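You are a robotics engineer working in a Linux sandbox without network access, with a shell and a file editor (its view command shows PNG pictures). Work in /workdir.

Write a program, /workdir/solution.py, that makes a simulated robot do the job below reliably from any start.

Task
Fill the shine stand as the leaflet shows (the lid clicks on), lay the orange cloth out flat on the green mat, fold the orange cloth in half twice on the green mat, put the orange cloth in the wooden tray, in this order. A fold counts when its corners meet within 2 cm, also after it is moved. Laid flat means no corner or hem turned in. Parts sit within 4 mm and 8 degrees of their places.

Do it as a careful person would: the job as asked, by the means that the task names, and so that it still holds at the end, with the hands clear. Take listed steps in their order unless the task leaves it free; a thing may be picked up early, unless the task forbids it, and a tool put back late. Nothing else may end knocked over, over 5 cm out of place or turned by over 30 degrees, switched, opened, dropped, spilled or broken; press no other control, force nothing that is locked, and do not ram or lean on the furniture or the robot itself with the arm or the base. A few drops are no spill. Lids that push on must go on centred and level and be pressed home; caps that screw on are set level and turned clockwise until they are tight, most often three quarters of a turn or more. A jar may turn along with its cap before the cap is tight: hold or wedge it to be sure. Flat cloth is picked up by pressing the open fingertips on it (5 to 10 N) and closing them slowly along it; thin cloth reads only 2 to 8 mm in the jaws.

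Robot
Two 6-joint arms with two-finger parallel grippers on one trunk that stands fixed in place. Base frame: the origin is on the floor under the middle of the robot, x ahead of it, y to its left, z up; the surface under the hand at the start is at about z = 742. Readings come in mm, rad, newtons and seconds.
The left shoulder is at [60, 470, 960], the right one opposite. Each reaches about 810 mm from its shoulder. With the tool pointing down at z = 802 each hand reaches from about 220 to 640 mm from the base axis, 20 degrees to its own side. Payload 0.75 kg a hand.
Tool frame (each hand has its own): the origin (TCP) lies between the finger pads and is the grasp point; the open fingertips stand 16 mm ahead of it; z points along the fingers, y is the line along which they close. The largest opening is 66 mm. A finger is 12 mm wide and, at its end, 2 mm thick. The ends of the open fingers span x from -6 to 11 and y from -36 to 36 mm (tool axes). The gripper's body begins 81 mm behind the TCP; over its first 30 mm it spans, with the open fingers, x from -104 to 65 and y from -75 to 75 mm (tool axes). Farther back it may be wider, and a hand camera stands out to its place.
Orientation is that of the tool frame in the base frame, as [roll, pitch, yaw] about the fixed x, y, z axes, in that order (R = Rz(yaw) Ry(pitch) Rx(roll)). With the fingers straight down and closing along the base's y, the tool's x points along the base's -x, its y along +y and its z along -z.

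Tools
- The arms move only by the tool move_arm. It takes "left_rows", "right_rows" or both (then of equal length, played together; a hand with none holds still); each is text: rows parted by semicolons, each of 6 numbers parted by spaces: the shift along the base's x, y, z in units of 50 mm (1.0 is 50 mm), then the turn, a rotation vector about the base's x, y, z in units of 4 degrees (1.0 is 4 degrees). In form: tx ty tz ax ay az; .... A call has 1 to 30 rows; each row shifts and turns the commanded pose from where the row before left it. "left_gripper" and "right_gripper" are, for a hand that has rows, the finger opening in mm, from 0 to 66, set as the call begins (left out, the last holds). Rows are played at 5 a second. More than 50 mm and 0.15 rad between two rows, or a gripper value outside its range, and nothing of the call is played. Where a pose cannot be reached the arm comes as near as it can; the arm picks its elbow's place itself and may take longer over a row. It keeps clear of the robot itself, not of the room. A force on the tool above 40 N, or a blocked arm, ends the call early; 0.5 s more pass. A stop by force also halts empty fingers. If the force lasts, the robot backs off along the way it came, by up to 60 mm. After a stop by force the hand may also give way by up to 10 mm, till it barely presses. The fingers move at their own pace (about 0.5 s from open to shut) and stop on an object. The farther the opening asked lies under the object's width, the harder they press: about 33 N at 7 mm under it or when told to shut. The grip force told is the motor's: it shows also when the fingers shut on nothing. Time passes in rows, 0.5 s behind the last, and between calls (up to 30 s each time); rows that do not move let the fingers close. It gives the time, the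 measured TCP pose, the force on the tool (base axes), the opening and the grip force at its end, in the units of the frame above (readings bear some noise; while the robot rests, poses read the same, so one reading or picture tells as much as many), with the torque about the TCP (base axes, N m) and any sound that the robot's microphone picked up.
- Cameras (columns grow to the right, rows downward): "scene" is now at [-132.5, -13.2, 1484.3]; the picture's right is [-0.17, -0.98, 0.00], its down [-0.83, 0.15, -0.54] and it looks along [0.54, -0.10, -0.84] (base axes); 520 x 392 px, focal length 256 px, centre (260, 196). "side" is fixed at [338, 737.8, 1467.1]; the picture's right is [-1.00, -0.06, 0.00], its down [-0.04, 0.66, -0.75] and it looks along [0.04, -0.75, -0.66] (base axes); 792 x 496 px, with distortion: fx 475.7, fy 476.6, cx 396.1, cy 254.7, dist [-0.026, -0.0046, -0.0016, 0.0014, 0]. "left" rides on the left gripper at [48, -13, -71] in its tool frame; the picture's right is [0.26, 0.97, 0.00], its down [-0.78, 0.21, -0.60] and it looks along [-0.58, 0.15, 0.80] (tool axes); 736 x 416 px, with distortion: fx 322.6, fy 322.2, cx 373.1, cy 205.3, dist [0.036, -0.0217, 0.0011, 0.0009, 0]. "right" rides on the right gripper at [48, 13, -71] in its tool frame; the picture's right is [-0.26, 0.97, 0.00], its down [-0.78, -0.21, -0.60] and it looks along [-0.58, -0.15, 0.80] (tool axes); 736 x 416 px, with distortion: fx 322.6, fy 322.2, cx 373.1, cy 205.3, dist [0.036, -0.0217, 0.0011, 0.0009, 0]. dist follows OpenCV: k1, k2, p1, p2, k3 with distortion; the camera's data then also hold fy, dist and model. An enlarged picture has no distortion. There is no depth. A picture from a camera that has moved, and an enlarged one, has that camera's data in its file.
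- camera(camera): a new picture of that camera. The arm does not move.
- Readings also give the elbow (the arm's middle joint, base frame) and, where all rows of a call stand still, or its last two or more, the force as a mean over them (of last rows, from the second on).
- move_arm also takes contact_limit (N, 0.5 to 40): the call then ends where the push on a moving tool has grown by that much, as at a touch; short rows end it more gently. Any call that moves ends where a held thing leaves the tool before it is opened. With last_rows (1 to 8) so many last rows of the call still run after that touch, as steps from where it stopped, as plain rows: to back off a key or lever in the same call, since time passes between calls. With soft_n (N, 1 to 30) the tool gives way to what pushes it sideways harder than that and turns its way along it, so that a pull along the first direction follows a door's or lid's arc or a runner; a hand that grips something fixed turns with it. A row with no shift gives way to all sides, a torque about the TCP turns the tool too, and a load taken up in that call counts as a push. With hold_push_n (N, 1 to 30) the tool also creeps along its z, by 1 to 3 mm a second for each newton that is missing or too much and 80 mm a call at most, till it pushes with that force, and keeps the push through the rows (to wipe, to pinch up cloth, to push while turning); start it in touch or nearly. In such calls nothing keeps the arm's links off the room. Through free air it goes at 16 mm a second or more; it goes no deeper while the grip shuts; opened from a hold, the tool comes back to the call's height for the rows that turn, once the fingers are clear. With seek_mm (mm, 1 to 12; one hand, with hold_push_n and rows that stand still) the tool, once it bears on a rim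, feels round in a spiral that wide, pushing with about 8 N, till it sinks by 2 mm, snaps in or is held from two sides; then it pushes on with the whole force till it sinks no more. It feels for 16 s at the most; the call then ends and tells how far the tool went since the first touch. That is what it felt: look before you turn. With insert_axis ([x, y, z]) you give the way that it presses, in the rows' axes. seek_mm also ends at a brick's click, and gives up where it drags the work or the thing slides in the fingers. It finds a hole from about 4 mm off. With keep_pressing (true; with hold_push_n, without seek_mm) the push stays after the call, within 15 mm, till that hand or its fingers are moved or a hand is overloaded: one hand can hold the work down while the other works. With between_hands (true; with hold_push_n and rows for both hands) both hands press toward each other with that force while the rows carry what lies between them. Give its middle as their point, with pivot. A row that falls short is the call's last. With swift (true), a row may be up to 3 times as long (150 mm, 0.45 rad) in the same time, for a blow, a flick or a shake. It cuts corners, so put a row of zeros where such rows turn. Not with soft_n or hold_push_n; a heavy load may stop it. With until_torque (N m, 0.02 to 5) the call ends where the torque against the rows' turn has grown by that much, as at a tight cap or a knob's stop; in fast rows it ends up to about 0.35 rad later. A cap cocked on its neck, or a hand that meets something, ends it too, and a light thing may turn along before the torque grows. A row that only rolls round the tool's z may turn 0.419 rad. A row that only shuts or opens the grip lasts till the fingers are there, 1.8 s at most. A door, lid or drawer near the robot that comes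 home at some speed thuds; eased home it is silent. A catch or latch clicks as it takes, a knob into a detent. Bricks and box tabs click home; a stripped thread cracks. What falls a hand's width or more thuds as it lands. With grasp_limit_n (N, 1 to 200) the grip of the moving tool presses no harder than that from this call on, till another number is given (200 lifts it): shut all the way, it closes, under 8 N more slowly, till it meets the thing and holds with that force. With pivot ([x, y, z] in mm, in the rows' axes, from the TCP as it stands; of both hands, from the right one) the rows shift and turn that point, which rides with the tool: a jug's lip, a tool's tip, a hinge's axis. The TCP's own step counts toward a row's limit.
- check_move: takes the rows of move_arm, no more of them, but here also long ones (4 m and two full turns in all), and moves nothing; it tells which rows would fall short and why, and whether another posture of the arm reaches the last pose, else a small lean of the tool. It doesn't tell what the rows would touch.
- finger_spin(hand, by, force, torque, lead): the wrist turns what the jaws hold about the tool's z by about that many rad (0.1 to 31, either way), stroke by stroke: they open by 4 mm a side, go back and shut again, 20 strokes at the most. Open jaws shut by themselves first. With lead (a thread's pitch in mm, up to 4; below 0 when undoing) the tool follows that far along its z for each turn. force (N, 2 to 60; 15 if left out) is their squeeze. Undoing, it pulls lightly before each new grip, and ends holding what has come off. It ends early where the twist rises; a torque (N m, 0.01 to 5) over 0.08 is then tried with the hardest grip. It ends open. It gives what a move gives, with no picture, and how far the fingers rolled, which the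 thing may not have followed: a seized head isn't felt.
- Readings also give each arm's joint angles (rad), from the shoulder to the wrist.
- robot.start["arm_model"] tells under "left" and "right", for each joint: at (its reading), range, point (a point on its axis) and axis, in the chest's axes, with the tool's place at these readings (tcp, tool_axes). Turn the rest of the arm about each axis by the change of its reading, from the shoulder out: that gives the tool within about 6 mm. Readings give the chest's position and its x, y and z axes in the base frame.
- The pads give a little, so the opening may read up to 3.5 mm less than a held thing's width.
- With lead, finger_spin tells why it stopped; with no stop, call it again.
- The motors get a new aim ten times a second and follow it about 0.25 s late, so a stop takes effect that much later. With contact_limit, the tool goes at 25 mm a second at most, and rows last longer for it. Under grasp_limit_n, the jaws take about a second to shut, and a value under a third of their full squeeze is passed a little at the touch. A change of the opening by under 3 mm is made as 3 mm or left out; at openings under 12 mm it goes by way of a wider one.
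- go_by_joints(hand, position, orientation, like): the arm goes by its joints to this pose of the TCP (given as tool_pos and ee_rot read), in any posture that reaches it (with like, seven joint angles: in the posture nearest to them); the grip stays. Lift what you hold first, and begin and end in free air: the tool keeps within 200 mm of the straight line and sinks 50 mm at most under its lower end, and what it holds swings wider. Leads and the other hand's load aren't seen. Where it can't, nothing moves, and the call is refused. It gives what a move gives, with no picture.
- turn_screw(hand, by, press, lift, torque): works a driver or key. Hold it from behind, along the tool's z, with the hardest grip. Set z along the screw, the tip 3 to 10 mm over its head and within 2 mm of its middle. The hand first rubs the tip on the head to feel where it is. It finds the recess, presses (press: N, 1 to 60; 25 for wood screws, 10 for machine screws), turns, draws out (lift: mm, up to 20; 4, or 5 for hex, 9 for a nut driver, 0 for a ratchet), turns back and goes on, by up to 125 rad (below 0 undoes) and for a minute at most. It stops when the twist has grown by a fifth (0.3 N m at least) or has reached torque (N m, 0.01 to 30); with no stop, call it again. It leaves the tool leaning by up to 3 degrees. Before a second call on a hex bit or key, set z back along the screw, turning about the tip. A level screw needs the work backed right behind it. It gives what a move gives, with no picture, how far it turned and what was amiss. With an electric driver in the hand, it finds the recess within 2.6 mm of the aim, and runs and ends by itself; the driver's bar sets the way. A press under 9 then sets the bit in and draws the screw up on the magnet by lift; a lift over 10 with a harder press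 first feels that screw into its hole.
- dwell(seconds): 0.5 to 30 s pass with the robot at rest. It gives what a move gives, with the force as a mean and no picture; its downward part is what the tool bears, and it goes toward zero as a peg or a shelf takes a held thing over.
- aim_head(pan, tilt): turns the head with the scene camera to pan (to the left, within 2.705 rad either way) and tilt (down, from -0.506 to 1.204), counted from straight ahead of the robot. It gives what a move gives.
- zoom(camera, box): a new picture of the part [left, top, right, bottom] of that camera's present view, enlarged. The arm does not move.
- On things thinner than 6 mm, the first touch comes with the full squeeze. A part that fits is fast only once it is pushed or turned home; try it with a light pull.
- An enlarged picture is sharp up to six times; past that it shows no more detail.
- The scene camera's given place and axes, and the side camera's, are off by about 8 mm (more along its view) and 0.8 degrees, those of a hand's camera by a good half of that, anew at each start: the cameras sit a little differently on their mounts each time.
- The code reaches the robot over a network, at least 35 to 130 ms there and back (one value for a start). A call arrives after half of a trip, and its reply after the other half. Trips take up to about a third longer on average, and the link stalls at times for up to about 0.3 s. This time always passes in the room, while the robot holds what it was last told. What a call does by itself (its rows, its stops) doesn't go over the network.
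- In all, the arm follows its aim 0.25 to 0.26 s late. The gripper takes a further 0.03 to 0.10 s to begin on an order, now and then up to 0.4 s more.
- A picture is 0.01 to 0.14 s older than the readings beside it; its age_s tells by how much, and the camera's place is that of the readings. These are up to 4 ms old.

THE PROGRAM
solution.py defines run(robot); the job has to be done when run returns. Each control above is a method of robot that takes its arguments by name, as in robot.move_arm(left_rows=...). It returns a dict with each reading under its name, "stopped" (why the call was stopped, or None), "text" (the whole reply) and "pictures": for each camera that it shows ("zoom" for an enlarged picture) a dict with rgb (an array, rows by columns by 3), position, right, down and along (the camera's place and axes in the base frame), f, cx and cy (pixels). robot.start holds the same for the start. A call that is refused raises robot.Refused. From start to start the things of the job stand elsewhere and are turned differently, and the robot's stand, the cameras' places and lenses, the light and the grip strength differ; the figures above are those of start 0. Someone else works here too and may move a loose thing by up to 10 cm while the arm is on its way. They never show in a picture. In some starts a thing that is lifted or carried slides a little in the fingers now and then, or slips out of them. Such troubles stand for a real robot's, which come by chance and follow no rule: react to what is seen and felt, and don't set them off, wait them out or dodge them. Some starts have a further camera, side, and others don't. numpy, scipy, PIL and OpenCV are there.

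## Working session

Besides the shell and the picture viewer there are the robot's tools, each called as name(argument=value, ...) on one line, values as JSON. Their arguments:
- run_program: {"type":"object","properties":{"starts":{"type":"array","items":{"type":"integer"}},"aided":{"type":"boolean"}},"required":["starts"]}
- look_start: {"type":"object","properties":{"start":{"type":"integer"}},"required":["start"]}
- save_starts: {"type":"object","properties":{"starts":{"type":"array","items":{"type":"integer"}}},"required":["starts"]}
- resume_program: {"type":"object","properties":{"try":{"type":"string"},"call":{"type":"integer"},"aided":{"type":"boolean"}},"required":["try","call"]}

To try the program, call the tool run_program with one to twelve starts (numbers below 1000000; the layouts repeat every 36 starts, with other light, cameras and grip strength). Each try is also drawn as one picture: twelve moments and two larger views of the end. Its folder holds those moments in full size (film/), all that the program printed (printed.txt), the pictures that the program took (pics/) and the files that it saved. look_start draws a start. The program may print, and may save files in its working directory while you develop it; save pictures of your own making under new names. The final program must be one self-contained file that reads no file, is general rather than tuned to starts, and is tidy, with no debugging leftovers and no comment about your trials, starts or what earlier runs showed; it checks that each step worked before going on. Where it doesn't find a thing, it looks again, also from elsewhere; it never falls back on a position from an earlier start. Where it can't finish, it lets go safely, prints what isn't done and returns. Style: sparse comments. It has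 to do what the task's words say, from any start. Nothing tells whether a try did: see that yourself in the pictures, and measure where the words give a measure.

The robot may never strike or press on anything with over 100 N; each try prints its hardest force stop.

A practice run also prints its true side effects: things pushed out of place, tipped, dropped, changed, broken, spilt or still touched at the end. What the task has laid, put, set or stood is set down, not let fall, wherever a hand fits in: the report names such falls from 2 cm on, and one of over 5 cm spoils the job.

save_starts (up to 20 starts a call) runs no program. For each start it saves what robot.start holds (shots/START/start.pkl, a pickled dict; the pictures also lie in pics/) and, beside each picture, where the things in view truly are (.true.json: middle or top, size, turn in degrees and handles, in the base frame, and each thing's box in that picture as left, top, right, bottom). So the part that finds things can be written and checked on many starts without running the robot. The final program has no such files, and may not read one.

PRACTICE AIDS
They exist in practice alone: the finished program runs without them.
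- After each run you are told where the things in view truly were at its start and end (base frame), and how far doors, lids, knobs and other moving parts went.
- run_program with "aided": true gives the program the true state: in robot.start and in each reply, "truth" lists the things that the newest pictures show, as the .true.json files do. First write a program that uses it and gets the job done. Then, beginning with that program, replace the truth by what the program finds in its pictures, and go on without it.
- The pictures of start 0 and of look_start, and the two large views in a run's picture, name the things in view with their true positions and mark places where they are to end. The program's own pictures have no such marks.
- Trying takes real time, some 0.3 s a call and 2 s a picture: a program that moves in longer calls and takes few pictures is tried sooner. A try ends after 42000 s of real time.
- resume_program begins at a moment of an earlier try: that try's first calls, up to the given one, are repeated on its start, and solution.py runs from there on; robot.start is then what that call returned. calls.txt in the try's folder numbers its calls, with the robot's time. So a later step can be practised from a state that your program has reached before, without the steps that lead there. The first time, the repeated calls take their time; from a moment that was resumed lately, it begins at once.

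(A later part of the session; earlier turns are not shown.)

```bash
cd /workdir && cat src/things.py src/clear.py src/main.py
```

```text
from core import *
from calib import *

# ---------------------------------------------------------------- rigid things

# Weights on the logarithms of red, green and blue that tell a piece from what is round it.
DARK, LIGHT, BLUE, YELLOW, RED = np.array([[-0.2, -0.3, -0.3], [0, 0.2, 0.7], [-0.6, 0, 0.6], [0.4, 0.3, -0.7],
                                           [0.8, -1.1, 0.3]])
ANY_EDGE = np.zeros(3)


def lathe(*rings, at=(0, 0)):
    """Points on circles, each given as (radius, height)."""
    return np.concatenate([circle(at_height(at, z), radius, 48)[0] for radius, z in rings])


def slab(half_x, half_y, low, high, rounding=0.0, at=(0, 0)):
    ball = lathe(*[(np.cos(a), np.sin(a)) for a in np.linspace(-1.5, 1.5, 9)])[::3] if rounding else np.zeros((1, 3))
    corners = [(at[0] + x * (half_x - rounding), at[1] + y * (half_y - rounding), z)
               for x in (-1, 1) for y in (-1, 1) for z in (low + rounding, high - rounding)]
    return np.concatenate([corner + rounding * ball for corner in corners])


def log_colours(rgb):
    return np.log(blur(rgb, 0.7) + 8)


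def silhouette(view, pose, pieces):
    """Points, pixels, outward normals and tints along the outlines of convex pieces, the top one first."""
    found, hulls = [], []
    for points, tint in pieces if pose.local(view.pose.p)[2] > 0 else pieces[::-1]:
        pixels = view.project(pose.apply(points)).astype(np.float32)
        ring = cv2.convexHull(pixels, clockwise=True, returnPoints=False)[:, 0]
        ring = np.r_[ring, ring[0]]
        run = np.r_[0, np.cumsum(norm(np.diff(points[ring], axis=0)))]
        stops = np.linspace(0, run[-1], int(np.clip(run[-1] / 3, 16, 90)), endpoint=False) + 0.1
        spots, ahead = (np.stack([np.interp(stops + shift, run, column) for column in points[ring].T], -1)
                        for shift in (0, 0.2))
        at, normals = view.across(pose.apply(spots), (ahead - spots) @ pose.R.T)
        keep = view.inside(at, 3) & (sample(view.hidden, at[None])[0] == 0)
        for hull in hulls:
            keep &= [cv2.pointPolygonTest(hull, (float(x), float(y)), True) < -1 for x, y in at]
        hulls.append(pixels[ring])
        found.append((spots[keep], at[keep], normals[keep], np.tile(tint, (keep.sum(), 1))))
    return join(found)


def match_edges(view, colours, pose, pieces, reach):
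    """Finds the pieces' outlines within reach mm; also tells how many points were sought."""
    points, pixels, normals, tints = silhouette(view, pose, pieces)
    if len(points) == 0:
        return (points, pixels, normals), 0
    span = np.ceil(max(reach * view.scale(pose.apply(points)).mean(), 2))
    offsets = np.arange(-span, span + 0.1, 0.5)
    changes = -np.gradient(profiles(colours, pixels, normals, offsets, (-1, 0, 1)), axis=1)
    unsigned = 0.55 * np.minimum(norm(changes), 0.1 + 0.1 * norm(changes))
    slopes = np.where(tints.any(1)[:, None], (changes * tints[:, None]).sum(2), unsigned)
    shift, height = peaks(slopes * (1 - 0.5 * (offsets / span) ** 2), offsets)
    keep = height > 0.018
    return (points[keep], (pixels + shift[:, None] * normals)[keep], normals[keep]), len(points)


def fit_pose(views, pieces, pose, spread, reaches=(6, 3, 1.5, 0.8), pivot=Pose([0, 0, 0])):
    """The pose that fits the pictures best, and the share of the outline that is seen there.

    spread tells how far the pose may shift along, and turn about, the axes of pivot, a frame on the thing."""
    colours = [log_colours(view.rgb) for view in views]
    free = np.diag(np.array(spread, float))[np.flatnonzero(spread)]
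    x, support = np.zeros(len(free)), 0.0

    def place(x):
        return pose @ pivot @ Pose([0, 0, 0]).moved(x @ free) @ pivot.inverse()

    def errors(x):
        moved = place(x)
        return np.concatenate([misfit(view, moved.apply(points), pixels, normals)
                               for view, (points, pixels, normals) in zip(views, matches)])

    for reach in reaches:
        matches, sought = zip(*[match_edges(*pair, place(x), pieces, reach) for pair in zip(views, colours)])
        if len(errors(x)) < 14:
            return pose, 0.0
        slack = max(0.5, reach * views[0].scale(pose.apply(pivot.p)) / 4)
        x = solve(lambda x: np.r_[errors(x), x * 0.5], x, np.full(len(x), 0.1), loss="cauchy", f_scale=slack).x
        support = (np.abs(errors(x)) < 2 * slack).sum() / max(sum(sought), 30)
    return place(x), support


def level_grid(centre, half, z):
    return np.stack(np.mgrid[-half[0]:half[0]:2.0, -half[1]:half[1]:2.0, 0:1], -1)[:, :, 0] + at_height(centre, z)


def shades(view):
    """Red over green, green over blue and brightness, each against the table's wood."""
    logs = log_colours(view.rgb)
    image = np.dstack([logs[..., :2] - logs[..., 1:], logs[..., 1]])
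    wood = (np.abs(image[..., :2] - [0.16, 0.4]) < [0.14, 0.2]).all(2) & (view.hidden == 0)
    return image - np.float32(np.median(image[wood], 0) if wood.mean() > 0.05 else [0.15, 0.35, 4.9])


class Patch:
    """A level cut through a thing, and its shade with the leeway of that."""

    def __init__(self, z, half, radius, shade, leeway):
        self.z, self.half, self.radius, self.shade, self.leeway = z, half, radius, shade, leeway

    def scores(self, view, image, grid, yaws):
        pixels = view.project(grid + self.z * UP)
        like = np.exp(-0.5 * norm((image - self.shade) / self.leeway) ** 2) * (view.hidden == 0)
        plan = sample(like, pixels) * view.inside(pixels)
        size = int(norm(self.half) + self.radius + 10) // 2
        window = 2.0 * np.stack(np.mgrid[-size:size + 1, -size:size + 1], -1)
        scores = []
        for yaw in yaws:
            distance = box_distance(window @ rot_z(yaw)[:2, :2], self.half, self.radius)
            inside, border = distance < 0, (distance > 3) & (distance < 10)
            scores.append(cv2.filter2D(plan, -1, inside / inside.sum() - 0.7 * border / border.sum()))
        return np.maximum(scores, 0)


class Kind:
    """What a thing looks like; its own frame lies in the middle of its foot."""

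    def __init__(self, name, half, radius, height, pieces, patches, period=0, enough=0.55, body=None):
        self.name, self.half, self.radius, self.height = name, np.array(half, float), radius, height
        self.pieces, self.patches, self.period, self.enough = pieces, patches, np.radians(period), enough
        self.body = body or pieces  # the pieces that it is known by from any side

    def refine(self, views, pose):
        reaches = (24, 12, 6, 3, 1.5, 0.8)[0 if self.half.min() > 100 else 2:]
        return fit_pose(views, self.pieces, pose, [6, 6, 0, 0, 0, 0.08 if self.period else 0], reaches)

    def search(self, view, centre, half, foot=TABLE_Z):
        """The likeliest pose of the thing, standing within half of centre, and its support."""
        grid = level_grid(centre, half, foot)
        yaws = np.radians(np.arange(0, 180, 6)) if self.period else [0.0]
        image = shades(view)
        scores = np.prod([patch.scores(view, image, grid, yaws) for patch in self.patches], 0)
        scores **= 1 / len(self.patches)
        top = scores.max(0)
        cells = np.argwhere((top == ndimage.maximum_filter(top, 11)) & (top > max(0.15, 0.5 * top.max())))
        fits = [self.refine([view], Pose(grid[i, j], rot_z(yaws[scores[:, i, j].argmax()] + turn)))
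                for i, j in sorted(cells, key=lambda cell: -top[tuple(cell)])[:4]
                for turn in np.arange(0, max(self.period - 0.1, 0.1), np.pi / 2)]
        return max(fits, key=lambda fit: fit[1], default=(None, 0.0))


TIN = Kind("wax tin", (0, 0), 26, 29,
           [(lathe((23.05, 29)), DARK)],
           [Patch(29, (0, 0), 22, (0.07, -0.18, -0.8), (0.08, 0.07, 0.35))], enough=0.62,
           body=[(lathe((23.05, 29)), DARK), (lathe((25, 29), (25, 21), (26, 21), (26, 0)), ANY_EDGE)])
LID = Kind("tin lid", (0, 0), 27, 10,
           [(lathe((18.5, 10)), BLUE), (lathe((21.3, 10)), YELLOW), (lathe((27, 9), (27, 5)), BLUE)],
           [Patch(9, (0, 0), 26, (-0.56, -0.92, -0.6), (0.2, 0.2, 0.35))],
           body=[(lathe((18.5, 10)), BLUE), (lathe((21.3, 10)), YELLOW), (lathe((27, 9), (27, 0)), BLUE),
                 (lathe((24.8, 0)), DARK)])
BRUSH = Kind("brush", (52, 14), 3, 30,
             [(slab(54.7, 16.75, 12.5, 30.2, 4), RED)],
             [Patch(24, (51, 13), 3, (0.56, -0.18, -0.65), (0.2, 0.14, 0.5))], period=180,
             body=[(slab(54.7, 16.75, 14, 30.2, 4), RED), (slab(50.3, 12.4, 1, 14), DARK - 0.3 * RED)])
BOTTLE = Kind("bottle", (0, 0), 16, 70,
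              [(lathe((9.6, 69.7), (9.6, 56.3)), DARK), (lathe((9.6, 56.3), (16, 48.3), (16, 31)), LIGHT),
               (lathe((16, 31), (16, 22.5)), DARK), (lathe((16, 22.5), (16, 0)), BLUE)],
              [Patch(64, (0, 0), 10, (-0.14, -0.32, -1.1), (0.1, 0.12, 0.6)),
               Patch(28, (0, 0), 13, (-0.13, -0.27, 0.3), (0.08, 0.1, 0.35))])
DAUBER = Kind("dauber", (0, 0), 13, 106,
              [(lathe((12.8, 104.3), (11, 88.3)), DARK), (lathe((11.4, 88.3), (11.4, 80)), YELLOW),
               (lathe((5.5, 80), (5.5, 2), (4, 0)), YELLOW)],
              [Patch(98, (0, 0), 13, (-0.02, -0.22, -0.9), (0.08, 0.09, 0.55)),
               Patch(12, (18, 18), 1, (-0.33, -0.42, -0.5), (0.12, 0.12, 0.5))], enough=0.48,
              body=[(lathe((12.8, 104.3), (11, 88.3)), DARK), (lathe((11.4, 88.3), (11.4, 80)), ANY_EDGE),
                    (lathe((5.5, 80), (5.5, 2), (4, 0)), ANY_EDGE)])

STAND_TOP, BUSH_TOP = 18.0, 38.0
TIN_POCKET, BOTTLE_POCKET, SLOT, BUSH = (-24.4, 50.1), (-24.4, -45.0), (35.6, 25.0), (35.5, -66.3)
STAND = Kind("shine stand", (65, 90), 0, STAND_TOP,
             [(lathe((5.6, BUSH_TOP), at=BUSH), DARK), (lathe((12, BUSH_TOP), (12, STAND_TOP), at=BUSH), YELLOW),
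              (lathe((26.9, STAND_TOP), at=TIN_POCKET), DARK), (lathe((16.8, STAND_TOP), at=BOTTLE_POCKET), DARK),
              (slab(15.1, 52.1, STAND_TOP, STAND_TOP, at=SLOT), DARK)]
             + [(lathe((3.6, STAND_TOP), (2.5, STAND_TOP + 1), at=(56.3 * x, 81.2 * y)), BLUE)
                for x in (-1, 1) for y in (-1, 1)] + [(slab(65, 90, 0, STAND_TOP), YELLOW)],
             [Patch(14, (65, 90), 0, (0.12, 0.16, 0), (0.06, 0.08, 0.5))], period=360)
TRAY = Kind("wooden tray", (128, 114), 0, 26,
            [(slab(127, 113, 0, 25.5, 2), 0.5 * DARK + RED)],
            [Patch(16, (128, 114), 0, (0.2, 0, -0.6), (0.1, 0.12, 0.45))], period=180)


def bare(view):
    """Where a picture shows the table, the stand or the mat."""
    red, yellow, light = np.moveaxis(shades(view), -1, 0)
    return ((yellow > -0.1) & (red - yellow < 0.3) & (light > -0.6)) | ((yellow > -0.5) & (red < -0.4))


def changed_spots(before, after, grid):
    """The points of the largest patch of grid that looks different in two pictures from one place."""
    colours, seen = [], True
    for view in before, after:
        pixels = view.project(grid)
        colours.append(np.log(sample(blur(view.rgb, 1.2), pixels) + 30))
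        seen = seen & view.inside(pixels) & (sample(view.hidden, pixels) == 0)
    change = colours[1] - colours[0]
    change -= np.median(change[seen], 0)
    changed = np.uint8(seen & (change.std(2) + 0.05 * norm(change) > 0.037))
    return grid[largest_blob(cv2.morphologyEx(changed, cv2.MORPH_CLOSE, disc(2))) > 0]


def find_plate(view, centre, half):
    """The blue plate of the next job, as a pose and half sides; None if it is not in view."""
    grid = level_grid(centre, half, TABLE_Z + 6)
    pixels = view.project(grid)
    blue = (norm((sample(shades(view), pixels)[..., :2] - [-0.45, -0.66])) < 0.17) & view.inside(pixels)
    blue = cv2.morphologyEx(blue.astype(np.uint8), cv2.MORPH_OPEN, disc(2))
    if blue.sum() < 1500:
        return None
    middle, size, angle = cv2.minAreaRect(grid[largest_blob(blue) > 0][:, :2].astype(np.float32))
    return Pose(at_height(middle, TABLE_Z), rot_z(np.radians(angle))), np.array(size) / 2
from core import *

# ---------------------------------------------------------------- clearance

class Solid:
    """An upright box with rounded upright edges, from the table to top; a cylinder if half is zero."""

    def __init__(self, pose, half, radius, top):
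        self.pose, self.half, self.radius, self.top = pose, np.array(half, float), radius, top

    def covers(self, point):
        return box_distance(self.pose.local(point), self.half, self.radius) < 0

    def distance(self, points):
        side = box_distance(self.pose.local(points), self.half, self.radius)
        above = points[:, 2] - self.top
        return np.where((side > 0) & (above > 0), np.hypot(side, above), np.maximum(side, above))


def post(point, radius, top):
    return Solid(Pose(point), (0, 0), radius, top)


def block(low, high, pitch=14.0):
    axes = [np.linspace(a, b, int(np.ceil(abs(b - a) / pitch)) + 1) for a, b in zip(low, high)]
    return np.stack(np.meshgrid(*axes), -1).reshape(-1, 3)


HAND_BODY = [block((-38, -76, -112), (32, 76, -78)), block((-110, -24, -160), (-38, 24, -81)),
             block((30, -30, -90), (64, 30, -56)), block((-40, -38, -230), (36, 38, -112), 24)]


def hand_pieces(opening):
    """The hand as convex clouds of points in the tool's frame."""
    finger = np.concatenate([block((-5 - 0.32 * back, opening / 2, 16 - back),
                                   (10 + 0.28 * back, opening / 2 + min(2.5 + 0.57 * back, 42), 16 - back), 7)
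                             for back in (0, 4, 9, 16, 25, 36, 49, 64, 80)])
    return [finger, finger * [1, -1, 1]] + HAND_BODY


def hand_points(opening):
    return np.concatenate(hand_pieces(opening))


def hide(view, points):
    cv2.fillConvexPoly(view.hidden, cv2.convexHull(np.int32(np.clip(view.project(points), -9999, 9999))), 1)


def covered(view, clouds):
    view = copy.deepcopy(view)
    for points in clouds:
        hide(view, points)
    return view


def hide_arm(view, arm):
    """Marks what the arm covers in a picture from the head."""
    shoulder, elbow, wrist = (block(point - 35, point + 35, 70) + arm.calibration[12:]
                              for point in arm.chain(arm.joints + arm.calibration[:6])[1][1:4])
    links = [np.r_[shoulder, elbow], np.r_[elbow, wrist]]
    for points in links + [arm.pose.apply(piece) for piece in hand_pieces(arm.opening)]:
        hide(view, points)


def clearance(pose, solids, points):
    points = pose.apply(points)
    return min([solid.distance(points).min() for solid in solids], default=999.0)
from fill import *
from cloth import *

# ---------------------------------------------------------------- the job

def get_ready(rig):
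    """Finds the mat and calibrates the cameras and the hands on it."""
    for arm in rig.arms:
        rig.jump(arm, arm.home)
    mat = find_mat(rig)
    calibrate_hands(rig, mat)
    rig.park()
    return recentre(rig, mat)


def run(robot):
    robot = Proxy(robot)  # DEV
    rig = Rig(robot)
    to_do = ["fill the shine stand", "lay the cloth flat and fold it twice", "put the cloth in the tray"]
    try:
        mat = get_ready(rig)
        TM.append(np.array(robot.truth['green mat']['top'])); side_init(rig)  # DEV
        filling = Filling(rig, mat)
        filling.fill()
        to_do.pop(0)
        rig.obstacles = filling.solids()[1:]
        folding = Folding(rig, mat)
        folding.fold()
        to_do.pop(0)
        folding.put_away()
        print("The job is done.")
        log('DONE')  # DEV
    except (Trouble, robot.Refused) as trouble:
        print("Stopped: %s. Not done: %s." % (trouble, "; ".join(to_do)))
        log('TROUBLE', trouble)  # DEV
        let_go(rig)
```

```bash
cd /workdir && cat src/core.py
```

```text
import copy
from contextlib import suppress
from itertools import product

import cv2
import numpy as np
from scipy import ndimage
from scipy.optimize import least_squares
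from scipy.spatial.transform import Rotation

# ---------------------------------------------------------------- geometry (mm, rad)

UP = np.array([0.0, 0.0, 1.0])
TOOL_DOWN = np.diag([-1.0, 1.0, -1.0])
POSE_SCALE = np.array([1, 1, 1, 0.003, 0.003, 0.003])
MAT_Z = 742.0
TABLE_Z = MAT_Z - 2


def rot(vector):
    return cv2.Rodrigues(np.asarray(vector, float))[0]


def rotvec(matrix):
    return Rotation.from_matrix(matrix).as_rotvec()


def rot_y(angle):
    c, s = np.cos(angle), np.sin(angle)
    return np.array([[c, 0, s], [0, 1, 0], [-s, 0, c]])


def rot_z(angle):
    c, s = np.cos(angle), np.sin(angle)
    return np.array([[c, -s, 0], [s, c, 0], [0, 0, 1]])


def norm(vector):
    return np.linalg.norm(vector, axis=-1)


def unit(vector):
    vector = np.asarray(vector, float)
    return vector / (norm(vector)[..., None] + 1e-12)


def wrap(angle, period=2 * np.pi):
    return (angle + period / 2) % period - period / 2


def heading(vector):
    return np.arctan2(vector[1], vector[0])


def towards(angle):
    return np.array([np.cos(angle), np.sin(angle), 0.0])


def at_height(point, z):
    return np.array([point[0], point[1], z], float)


def meet_level(origin, rays, z):
    return origin + rays * ((z - origin[2]) / np.minimum(rays[..., 2], -0.02))[..., None]


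def segment(a, b, count):
    """Points along a line, and its direction at each."""
    a, b = np.array(a, float), np.array(b, float)
    steps = (np.arange(count)[:, None] + 0.5) / count
    return a + steps * (b - a), np.tile(unit(b - a), (count, 1))


def join(curves):
    return [np.concatenate(column) for column in zip(*curves)]


def rectangle(centre, half_x, half_y, count, trim=0.0):
    signs = np.array([[1, 1, 0], [-1, 1, 0], [-1, -1, 0], [1, -1, 0]])
    corners = centre + signs * [half_x, half_y, 0]
    return join(segment(a + trim * unit(b - a), b - trim * unit(b - a), count)
                for a, b in zip(corners, np.roll(corners, -1, 0)))


def circle(centre, radius, count):
    a = np.arange(count) * 2 * np.pi / count
    return (centre + radius * np.c_[np.cos(a), np.sin(a), 0 * a],
            np.c_[-np.sin(a), np.cos(a), 0 * a])


def box_distance(points, half, radius):
    """Signed distance in the plane from a rectangle that is grown by radius."""
    out = np.abs(points[..., :2]) - half
    return norm(np.maximum(out, 0)) + np.minimum(out.max(-1), 0) - radius


class Pose:
    def __init__(self, position, axes=None):
        self.p = np.array(position, float)
        self.R = np.eye(3) if axes is None else axes

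    def __matmul__(self, other):
        return Pose(self.apply(other.p), self.R @ other.R)

    def apply(self, points):
        return np.asarray(points, float) @ self.R.T + self.p

    def local(self, points):
        return (np.asarray(points, float) - self.p) @ self.R

    def inverse(self):
        return Pose(-self.p @ self.R, self.R.T)

    def shifted(self, shift):
        return Pose(self.p + shift, self.R)

    def turned(self, angle):
        return Pose(self.p, self.R @ rot_z(angle))

    def moved(self, twist):
        return Pose(self.p + twist[:3], rot(twist[3:6]) @ self.R)

    def twist_to(self, other):
        return np.r_[other.p - self.p, rotvec(other.R @ self.R.T)]

    @property
    def yaw(self):
        return heading(self.R[:, 1]) - np.pi / 2


class Trouble(Exception):
    """A step that could not be done."""


# ---------------------------------------------------------------- pictures

class View:
    """A picture with the camera that took it."""

    def __init__(self, picture):
        self.rgb = picture["rgb"]
        u, _, v = np.linalg.svd(np.c_[picture["right"], picture["down"], picture["along"]])
        self.pose = Pose(picture["position"], u @ v)
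        self.focal = np.array([picture["f"], picture.get("fy", picture["f"])])
        self.centre = np.array([picture["cx"], picture["cy"]]) - 0.5
        self.dist = np.array(picture.get("dist", np.zeros(5)), float)
        self.size = np.array(self.rgb.shape[1::-1])
        self.hidden = np.zeros(self.rgb.shape[:2], np.uint8)

    def placed(self, pose):
        view = copy.copy(self)
        view.pose = pose
        return view

    def moved(self, twist):
        return self.placed(self.pose.moved(twist))

    def project(self, points):
        local = self.pose.local(points)
        depth = np.maximum(local[..., 2], 1e-3)
        x, y = local[..., 0] / depth, local[..., 1] / depth
        if self.dist.any():
            k1, k2, p1, p2, k3 = self.dist
            r = np.minimum(x * x + y * y, 2.2)
            gain = 1 + r * (k1 + r * (k2 + r * k3))
            a, b = np.clip(x, -2, 2), np.clip(y, -2, 2)
            x = x * gain + 2 * p1 * a * b + p2 * (r + 2 * a * a)
            y = y * gain + p1 * (r + 2 * b * b) + 2 * p2 * a * b
        return np.stack([x, y], -1) * self.focal + self.centre

    def rays(self, pixels):
        flat = (np.asarray(pixels, float) - self.centre) / self.focal
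        if self.dist.any():
            flat = cv2.undistortPoints(flat.reshape(-1, 1, 2), np.eye(3), self.dist).reshape(flat.shape)
        return np.concatenate([flat, np.ones(flat.shape[:-1] + (1,))], -1) @ self.pose.R.T

    def on_level(self, pixels, z):
        return meet_level(self.pose.p, self.rays(pixels), z)

    def inside(self, pixels, margin=0):
        return ((pixels >= margin) & (pixels <= self.size - 1 - margin)).all(-1)

    def scale(self, points):
        """Pixels to the millimetre."""
        return self.focal[0] / np.maximum(self.pose.local(points)[..., 2], 1.0)

    def across(self, points, tangents):
        """Pixels of points on a curve, and the curve's normals in the picture."""
        pixels = self.project(points)
        along = unit(self.project(points + 0.2 * tangents) - pixels)
        return pixels, np.c_[-along[:, 1], along[:, 0]]


def sample(image, pixels):
    shape = pixels.shape[:-1]
    grid = np.clip(pixels, -9999, 9999).reshape(-1, shape[-1], 2).astype(np.float32)
    values = cv2.remap(image, grid[..., 0], grid[..., 1], cv2.INTER_LINEAR, borderMode=cv2.BORDER_REPLICATE)
    return values.reshape(shape + image.shape[2:])


def blur(image, sigma):
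    return cv2.GaussianBlur(image.astype(np.float32), (0, 0), sigma)


def disc(radius):
    return cv2.getStructuringElement(cv2.MORPH_ELLIPSE, (2 * int(radius) + 1,) * 2)


def profiles(image, pixels, normals, offsets, spread=(0,)):
    """The image across a curve at each of its pixels, averaged a little along it."""
    along = np.c_[normals[:, 1], -normals[:, 0]][:, None]
    lines = pixels[:, None] + offsets[:, None] * normals[:, None]
    return np.mean([sample(image, lines + step * along) for step in spread], 0)


def peaks(scores, offsets):
    """Offset and height of the highest peak in each row."""
    best = np.clip(scores.argmax(1), 1, len(offsets) - 2)
    a, b, c = (scores[np.arange(len(scores)), best + k] for k in (-1, 0, 1))
    part = np.clip(0.5 * (a - c) / np.minimum(a - 2 * b + c, -1e-9), -1, 1)
    return offsets[best] + part * (offsets[1] - offsets[0]), np.where((b >= a) & (b >= c), b, 0)


def greenness(rgb):
    smooth = blur(rgb, 0.7) + 6
    red, green, blue = np.moveaxis(smooth, -1, 0)
    return (green - red - 2 * np.maximum(blue - 1.15 * green, 0)) / (green + red)


def largest_blob(mask):
    count, labels, stats, _ = cv2.connectedComponentsWithStats(mask.astype(np.uint8))
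    if count < 2:
        return np.zeros(mask.shape, np.uint8)
    return (labels == 1 + stats[1:, cv2.CC_STAT_AREA].argmax()).astype(np.uint8)


def outline(mask):
    contours = cv2.findContours(mask.astype(np.uint8), cv2.RETR_EXTERNAL, cv2.CHAIN_APPROX_NONE)[0]
    return max(contours, key=cv2.contourArea)[:, 0].astype(float)


def solve(residuals, start, scale, **options):
    """Robust least squares with steps sized by scale."""
    scale = np.asarray(scale, float)

    def jacobian(x):
        here = residuals(x)
        return np.array([(residuals(x + step) - here) / step.sum() for step in np.diag(scale * 0.1)]).T

    options = {"loss": "soft_l1", "max_nfev": 25, "xtol": 1e-4, "ftol": 1e-5, **options}
    return least_squares(residuals, start, jacobian, x_scale=scale, **options)


# ---------------------------------------------------------------- arms

UPPER_ARM, ELBOW_OFFSET, FOREARM, HAND = 305.85, 0.196, 300.0, 200.0
STIFFNESS = np.array([300e3, 300e3, 220e3, 100e3, 100e3, 30e3])  # N mm / rad
FINGERTIP = np.array([3.0, 0.0, 16.0])
# Calibration: joint zeros, camera shift and turn on its mount, shift of the shoulder.
CALIBRATION_SPREAD = np.array([0.025, 0.01, 0.01, 0.05, 0.04, 0.05, 4, 4, 4, 0.008, 0.008, 0.008, 14, 14, 2.5])


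class Arm:
    def __init__(self, side, start):
        self.side = side
        model = start["arm_model"][side]
        self.shoulder = np.round(np.add(model["point"][1], start["chest position"]))
        self.sense = np.sign(model["axis"][0][2])
        self.limits = np.delete(model["range"], 2, 0)
        self.calibration = np.zeros(15)
        # How far each joint's command has to lead it while it turns backward, and forward.
        self.lead = np.array([[-3, -26, -23, -4, -5, -8], [3, -4, 0, 4, 5, 8]]) / 1000
        self.drift = np.zeros(6)
        self.push = np.zeros(3)
        self.read(start)
        self.mount_as_read = self.reading.inverse() @ View(start["pictures"][side]).pose
        self.command = self.reading
        self.aim = self.pose

    def read(self, reply):
        axes = Rotation.from_euler("xyz", reply[self.side + "_ee_rot"]).as_matrix()
        self.reading = Pose(reply[self.side + "_tool_pos"], axes)
        self.cocked = reply[self.side + "_joint angles"][5] < 0  # the wrist is bent back
        self.joints = self.inverse(self.reading)
        self.opening = reply[self.side + "_opening"]
        self.force = np.array(reply.get(self.side + "_mean force", reply[self.side + "_force"]))

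    def chain(self, q):
        """Tool pose, and a point and the direction of each joint's axis."""
        waist = rot_z(self.sense * q[0])
        elbow = self.shoulder + waist @ rot_y(q[1] + ELBOW_OFFSET) @ UP * UPPER_ARM
        forearm = waist @ rot_y(q[1] + q[2]) @ rot_z(self.sense * q[3])
        wrist = elbow + forearm[:, 2] * FOREARM
        axes = forearm @ rot_y(q[4]) @ rot_z(self.sense * q[5])
        points = [self.shoulder, self.shoulder, elbow, wrist, wrist, wrist]
        directions = [self.sense * UP, waist[:, 1], waist[:, 1], self.sense * forearm[:, 2],
                      forearm[:, 1], self.sense * axes[:, 2]]
        return Pose(wrist + axes[:, 2] * HAND, axes), np.array(points), np.array(directions)

    def forward(self, q):
        return self.chain(q)[0]

    def inverse(self, pose):
        wrist = pose.p - pose.R[:, 2] * HAND - self.shoulder
        span = min(norm(wrist), UPPER_ARM + FOREARM - 0.01)
        lift = np.arccos((span ** 2 + UPPER_ARM ** 2 - FOREARM ** 2) / (2 * span * UPPER_ARM))
        bend = np.arccos((span ** 2 - UPPER_ARM ** 2 - FOREARM ** 2) / (2 * UPPER_ARM * FOREARM))
        q0 = heading(wrist)
        q1 = np.arctan2(norm(wrist[:2]), wrist[2]) - lift - ELBOW_OFFSET
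        q2 = bend + ELBOW_OFFSET
        m = (rot_z(q0) @ rot_y(q1 + q2)).T @ pose.R
        q3, q4, q5 = heading(m[:, 2]), np.arccos(np.clip(m[2, 2], -1, 1)), np.arctan2(m[2, 1], -m[2, 0])
        if self.cocked:
            q3, q4, q5 = wrap(q3 + np.pi), -q4, wrap(q5 + np.pi)
        return np.array([self.sense * q0, q1, q2, self.sense * q3, q4, self.sense * q5])

    def true_pose(self, q, calibration):
        return self.forward(q + calibration[:6]).shifted(calibration[12:])

    def mount(self, calibration):
        return self.mount_as_read.moved(calibration[6:12])

    def camera(self, q, calibration):
        return self.true_pose(q, calibration) @ self.mount(calibration)

    @property
    def pose(self):
        return self.true_pose(self.joints, self.calibration)

    def joints_for(self, pose):
        return self.inverse(pose.shifted(-self.calibration[12:])) - self.calibration[:6]

    def reaches(self, pose, margin=12.0):
        wrist = pose.p - pose.R[:, 2] * HAND - self.calibration[12:]
        return norm(wrist - self.shoulder) < UPPER_ARM + FOREARM - margin

    def overreach(self, wrists, ways):
        """By about how many mm the wrist's places, with the tool along ways, lie beyond easy reach."""
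        wrists = wrists - self.shoulder - self.calibration[12:]
        span, out = norm(wrists), unit(wrists * [1, 1, 0])
        lift = np.arccos(np.minimum(span / (UPPER_ARM + FOREARM), 1))
        pitch = np.arccos(wrists[..., 2] / span)
        forearm = out * np.sin(pitch + lift)[..., None] + UP * np.cos(pitch + lift)[..., None]
        bend = np.arccos(np.clip((forearm * ways).sum(-1), -1, 1))
        return np.max([0 * span, span - UPPER_ARM - FOREARM + 17, 200 * (0.2 - bend),
                       150 * (pitch - lift - ELBOW_OFFSET - self.calibration[1] - self.limits[1, 1] + 0.04)], 0)

    def can_take(self, pose):
        q = self.joints_for(pose)
        return (self.reaches(pose) and q[4] > 0.25
                and (q > self.limits[:, 0] + 0.08).all() and (q < self.limits[:, 1] - 0.08).all())

    def outward(self, point):
        return heading(np.asarray(point) - self.shoulder)

    def tool(self, point, yaw, lean=0.0):
        """The tool at point, turned by yaw, its fingers leaning away from the shoulder."""
        out = self.outward(point)
        return Pose(point, rot_z(out) @ rot_y(-lean) @ rot_z(yaw - out) @ TOOL_DOWN)

    @property
    def home(self):
        return self.tool(self.shoulder + [230, 0, 70], 0.0)

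    def eased(self, pose, margin=14.0):
        """The pose, leaning further where the arm would not reach it."""
        lean = rot(0.03 * np.cross(towards(self.outward(pose.p)), UP))
        for _ in range(50):
            if not self.reaches(pose, margin):
                pose = Pose(pose.p, lean @ pose.R)
        return pose

    def unwound(self, pose):
        """The pose, rolled back where the last joint would come to its end."""
        roll = self.joints[5] + wrap(self.joints_for(pose)[5] - self.joints[5])
        excess = roll - np.clip(roll, *(self.limits[5] + [0.07, -0.07]))
        return pose.turned(-self.sense * excess)

    def easy_tool(self, point, yaw, lean=0.0):
        return self.eased(self.tool(point, yaw, lean), 25)

    def straightened(self, pose, bend):
        """The pose, swung about the fingertips till the wrist is bent by just that much."""
        tip = pose.apply(FINGERTIP)
        line, long = tip - self.shoulder - self.calibration[12:], FOREARM + HAND + FINGERTIP[2]
        steeper = np.arccos((norm(line) ** 2 + long ** 2 - UPPER_ARM ** 2) / (2 * norm(line) * long))
        way = rot((steeper + bend * FOREARM / long) * unit(np.cross(UP, line))) @ unit(line)
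        axes = rot(unit(np.cross(pose.R[:, 2], way)) * np.arccos(pose.R[:, 2] @ way)) @ pose.R
        return Pose(tip - axes @ FINGERTIP, axes)

    def give(self, pose):
        """How far each joint yields to a force at the tool."""
        _, points, directions = self.chain(self.joints_for(pose))
        return np.cross(directions, pose.p - points) / STIFFNESS[:, None]

    def straining(self, pose, force):
        """The pose to aim at so as to push with force while held at pose."""
        return self.true_pose(self.joints_for(pose) + self.give(pose) @ force, self.calibration)

    def row(self, pose, push):
        """The next row, allowing for the sag, friction and give of the joints."""
        q, levers = self.joints_for(pose), self.give(pose)
        change = q - self.joints_for(self.aim) + levers @ (push - self.push)
        self.drift = np.clip(self.drift + change / 0.0015, -1, 1)
        backward, forward = self.lead[0] - [0, 0.02 * (np.sin(q[1]) - 0.2), 0, 0, 0, 0], self.lead[1]
        lead = backward + (forward - backward) * (self.drift + 1) / 2
        twist = self.command.twist_to(self.forward(q + lead + levers @ push))
        twist /= max(1, norm(twist[:3]) / 49.5, norm(twist[3:]) / 0.148)
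        self.command, self.aim, self.push = self.command.moved(twist), pose, push
        return " ".join("%.5f" % v for v in np.r_[twist[:3] / 50, np.degrees(twist[3:]) / 4])

    def learn(self):
        """Adapts the leads to what a move in free air fell short by."""
        miss = np.clip(self.joints_for(self.aim) - self.joints, -0.008, 0.008)
        self.lead += 0.45 * miss * np.array([self.drift < -0.7, self.drift > 0.7])

    def aim_anew(self):
        """Lets the next move begin where the tool really is."""
        self.aim, self.drift = self.pose, np.zeros(6)

    def restart(self, command):
        self.aim_anew()
        self.command, self.push = command, np.zeros(3)

    def line(self, start, goal, count):
        """Poses along a straight line; the tool turns the way that the wrist allows."""
        def split(pose):
            swing = np.cross(-UP, pose.R[:, 2])
            swing = unit(swing) * np.arccos(np.clip(-pose.R[2, 2], -1, 1))
            out = self.outward(pose.p)
            return np.r_[pose.p, swing, out + wrap(Pose(pose.p, rot(-swing) @ pose.R).yaw - out)]

        a, b = split(start), split(goal)
        if abs(wrap(b[6] - a[6])) < 1:
            b[6] = a[6] + wrap(b[6] - a[6])
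        count = max(count, int(np.ceil(norm((b - a)[3:]) / 0.125)))
        return [Pose(v[:3], rot(v[3:6]) @ rot_z(v[6]) @ TOOL_DOWN) for v in np.linspace(a, b, count + 1)[1:]]


class Rig:
    """The robot, in a frame in which the mat lies level."""

    def __init__(self, robot):
        self.robot = robot
        self.left, self.right = self.arms = [Arm(side, robot.start) for side in ("left", "right")]
        self.head, self.obstacles = None, []
        self.reply = robot.start
        self.snaps = 0

    def take(self, reply):
        self.reply = reply
        self.snaps += any(line.startswith("heard") and ("snap" in line or "click" in line)
                          for line in reply["text"].splitlines())
        for arm in self.arms:
            arm.read(reply)
        return reply

    def play(self, paths, grip=None, push=None, free=True, **options):
        """Plays equally long lists of poses; each hand's push (N) goes over to push on the way."""
        count = len(next(iter(paths.values())))
        pushes = {arm: np.linspace(arm.push, np.zeros(3) if push is None else push, count + 1)[1:] for arm in paths}
        for first in range(0, count, 30):
            call = dict(options)
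            for arm, poses in paths.items():
                rows = map(arm.row, poses[first:first + 30], pushes[arm][first:first + 30])
                call[arm.side + "_rows"] = ";".join(rows)
                if grip is not None:
                    call[arm.side + "_gripper"] = float(grip[arm] if isinstance(grip, dict) else grip)
            reply = self.take(self.robot.move_arm(**call))
            if reply["stopped"] or "out of reach" in reply["text"]:
                for arm in paths:
                    self.jump(arm, arm.pose.shifted(2 * UP), arm.cocked)
                return False
        if free and push is None:
            for arm in paths:
                arm.learn()
        return True

    def move(self, routes, step=40.0, rows=1, rest=0, **options):
        """Moves each hand through its list of poses in straight lines, step mm a row."""
        paths = {arm: [arm.aim] for arm in routes}
        for goals in zip(*routes.values()):
            legs = [(arm, paths[arm][-1], goal) for arm, goal in zip(routes, goals)]
            count = max(len(arm.line(a, b, max(rows, int(np.ceil(norm(b.p - a.p) / step))))) for arm, a, b in legs)
            for arm, a, b in legs:
                paths[arm] += arm.line(a, b, count)
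        return self.play({arm: path[1:] + path[-1:] * rest for arm, path in paths.items()}, **options)

    def settle(self, goals, tolerance=1.0, tries=4):
        """Corrects the hands in free air until they are at their goals."""
        for _ in range(tries):
            off = [arm for arm, goal in goals.items()
                   if norm(arm.pose.twist_to(goal) * [1, 1, 0.5, 50, 50, 20]) > tolerance]
            if not off:
                break
            for arm in off:
                arm.aim_anew()
            self.move({arm: [goals[arm]] for arm in off}, step=10, rest=1)

    def jump(self, arm, pose, cocked=False):
        """An absolute move, after which the commanded pose is known."""
        arm.cocked = cocked
        q = arm.joints_for(pose) + arm.lead.mean(0)
        command = arm.forward(q)
        try:
            done = not self.take(self.robot.go_by_joints(
                hand=arm.side, position=command.p.tolist(), like=np.insert(q, 2, 0).tolist(),
                orientation=Rotation.from_matrix(command.R).as_euler("xyz").tolist()))["stopped"]
        except self.robot.Refused:
            done = False
            arm.read(self.reply)
        arm.restart(command if done else arm.reading)
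        return done

    def jump_near(self, arm, pose, cocked=False):
        shifts = [0, 0, 0], [0, -30, 40], [30, -60, 80], [-40, 0, 100]
        return any(self.jump(arm, pose.shifted(shift), cocked) for shift in shifts)

    def park(self, *arms):
        for arm in arms or self.arms:
            if arm.cocked or abs(arm.joints[3] + arm.joints[5]) > 2.8:
                self.jump_near(arm, arm.home)
        self.move({arm: [arm.home] for arm in arms or self.arms})

    def head_view(self, point, radius):
        """An enlarged picture from the head that reaches radius mm to each side of point."""
        size = self.head.size
        half = np.minimum(radius * self.head.scale(point) * size / size[0], size / 2)
        centre = np.clip(self.head.project(point), half, size - half)
        box = [float(v) for v in np.r_[centre - half, centre + half]]
        return View(self.robot.zoom(camera="scene", box=box)["pictures"]["zoom"]).placed(self.head.pose)
```

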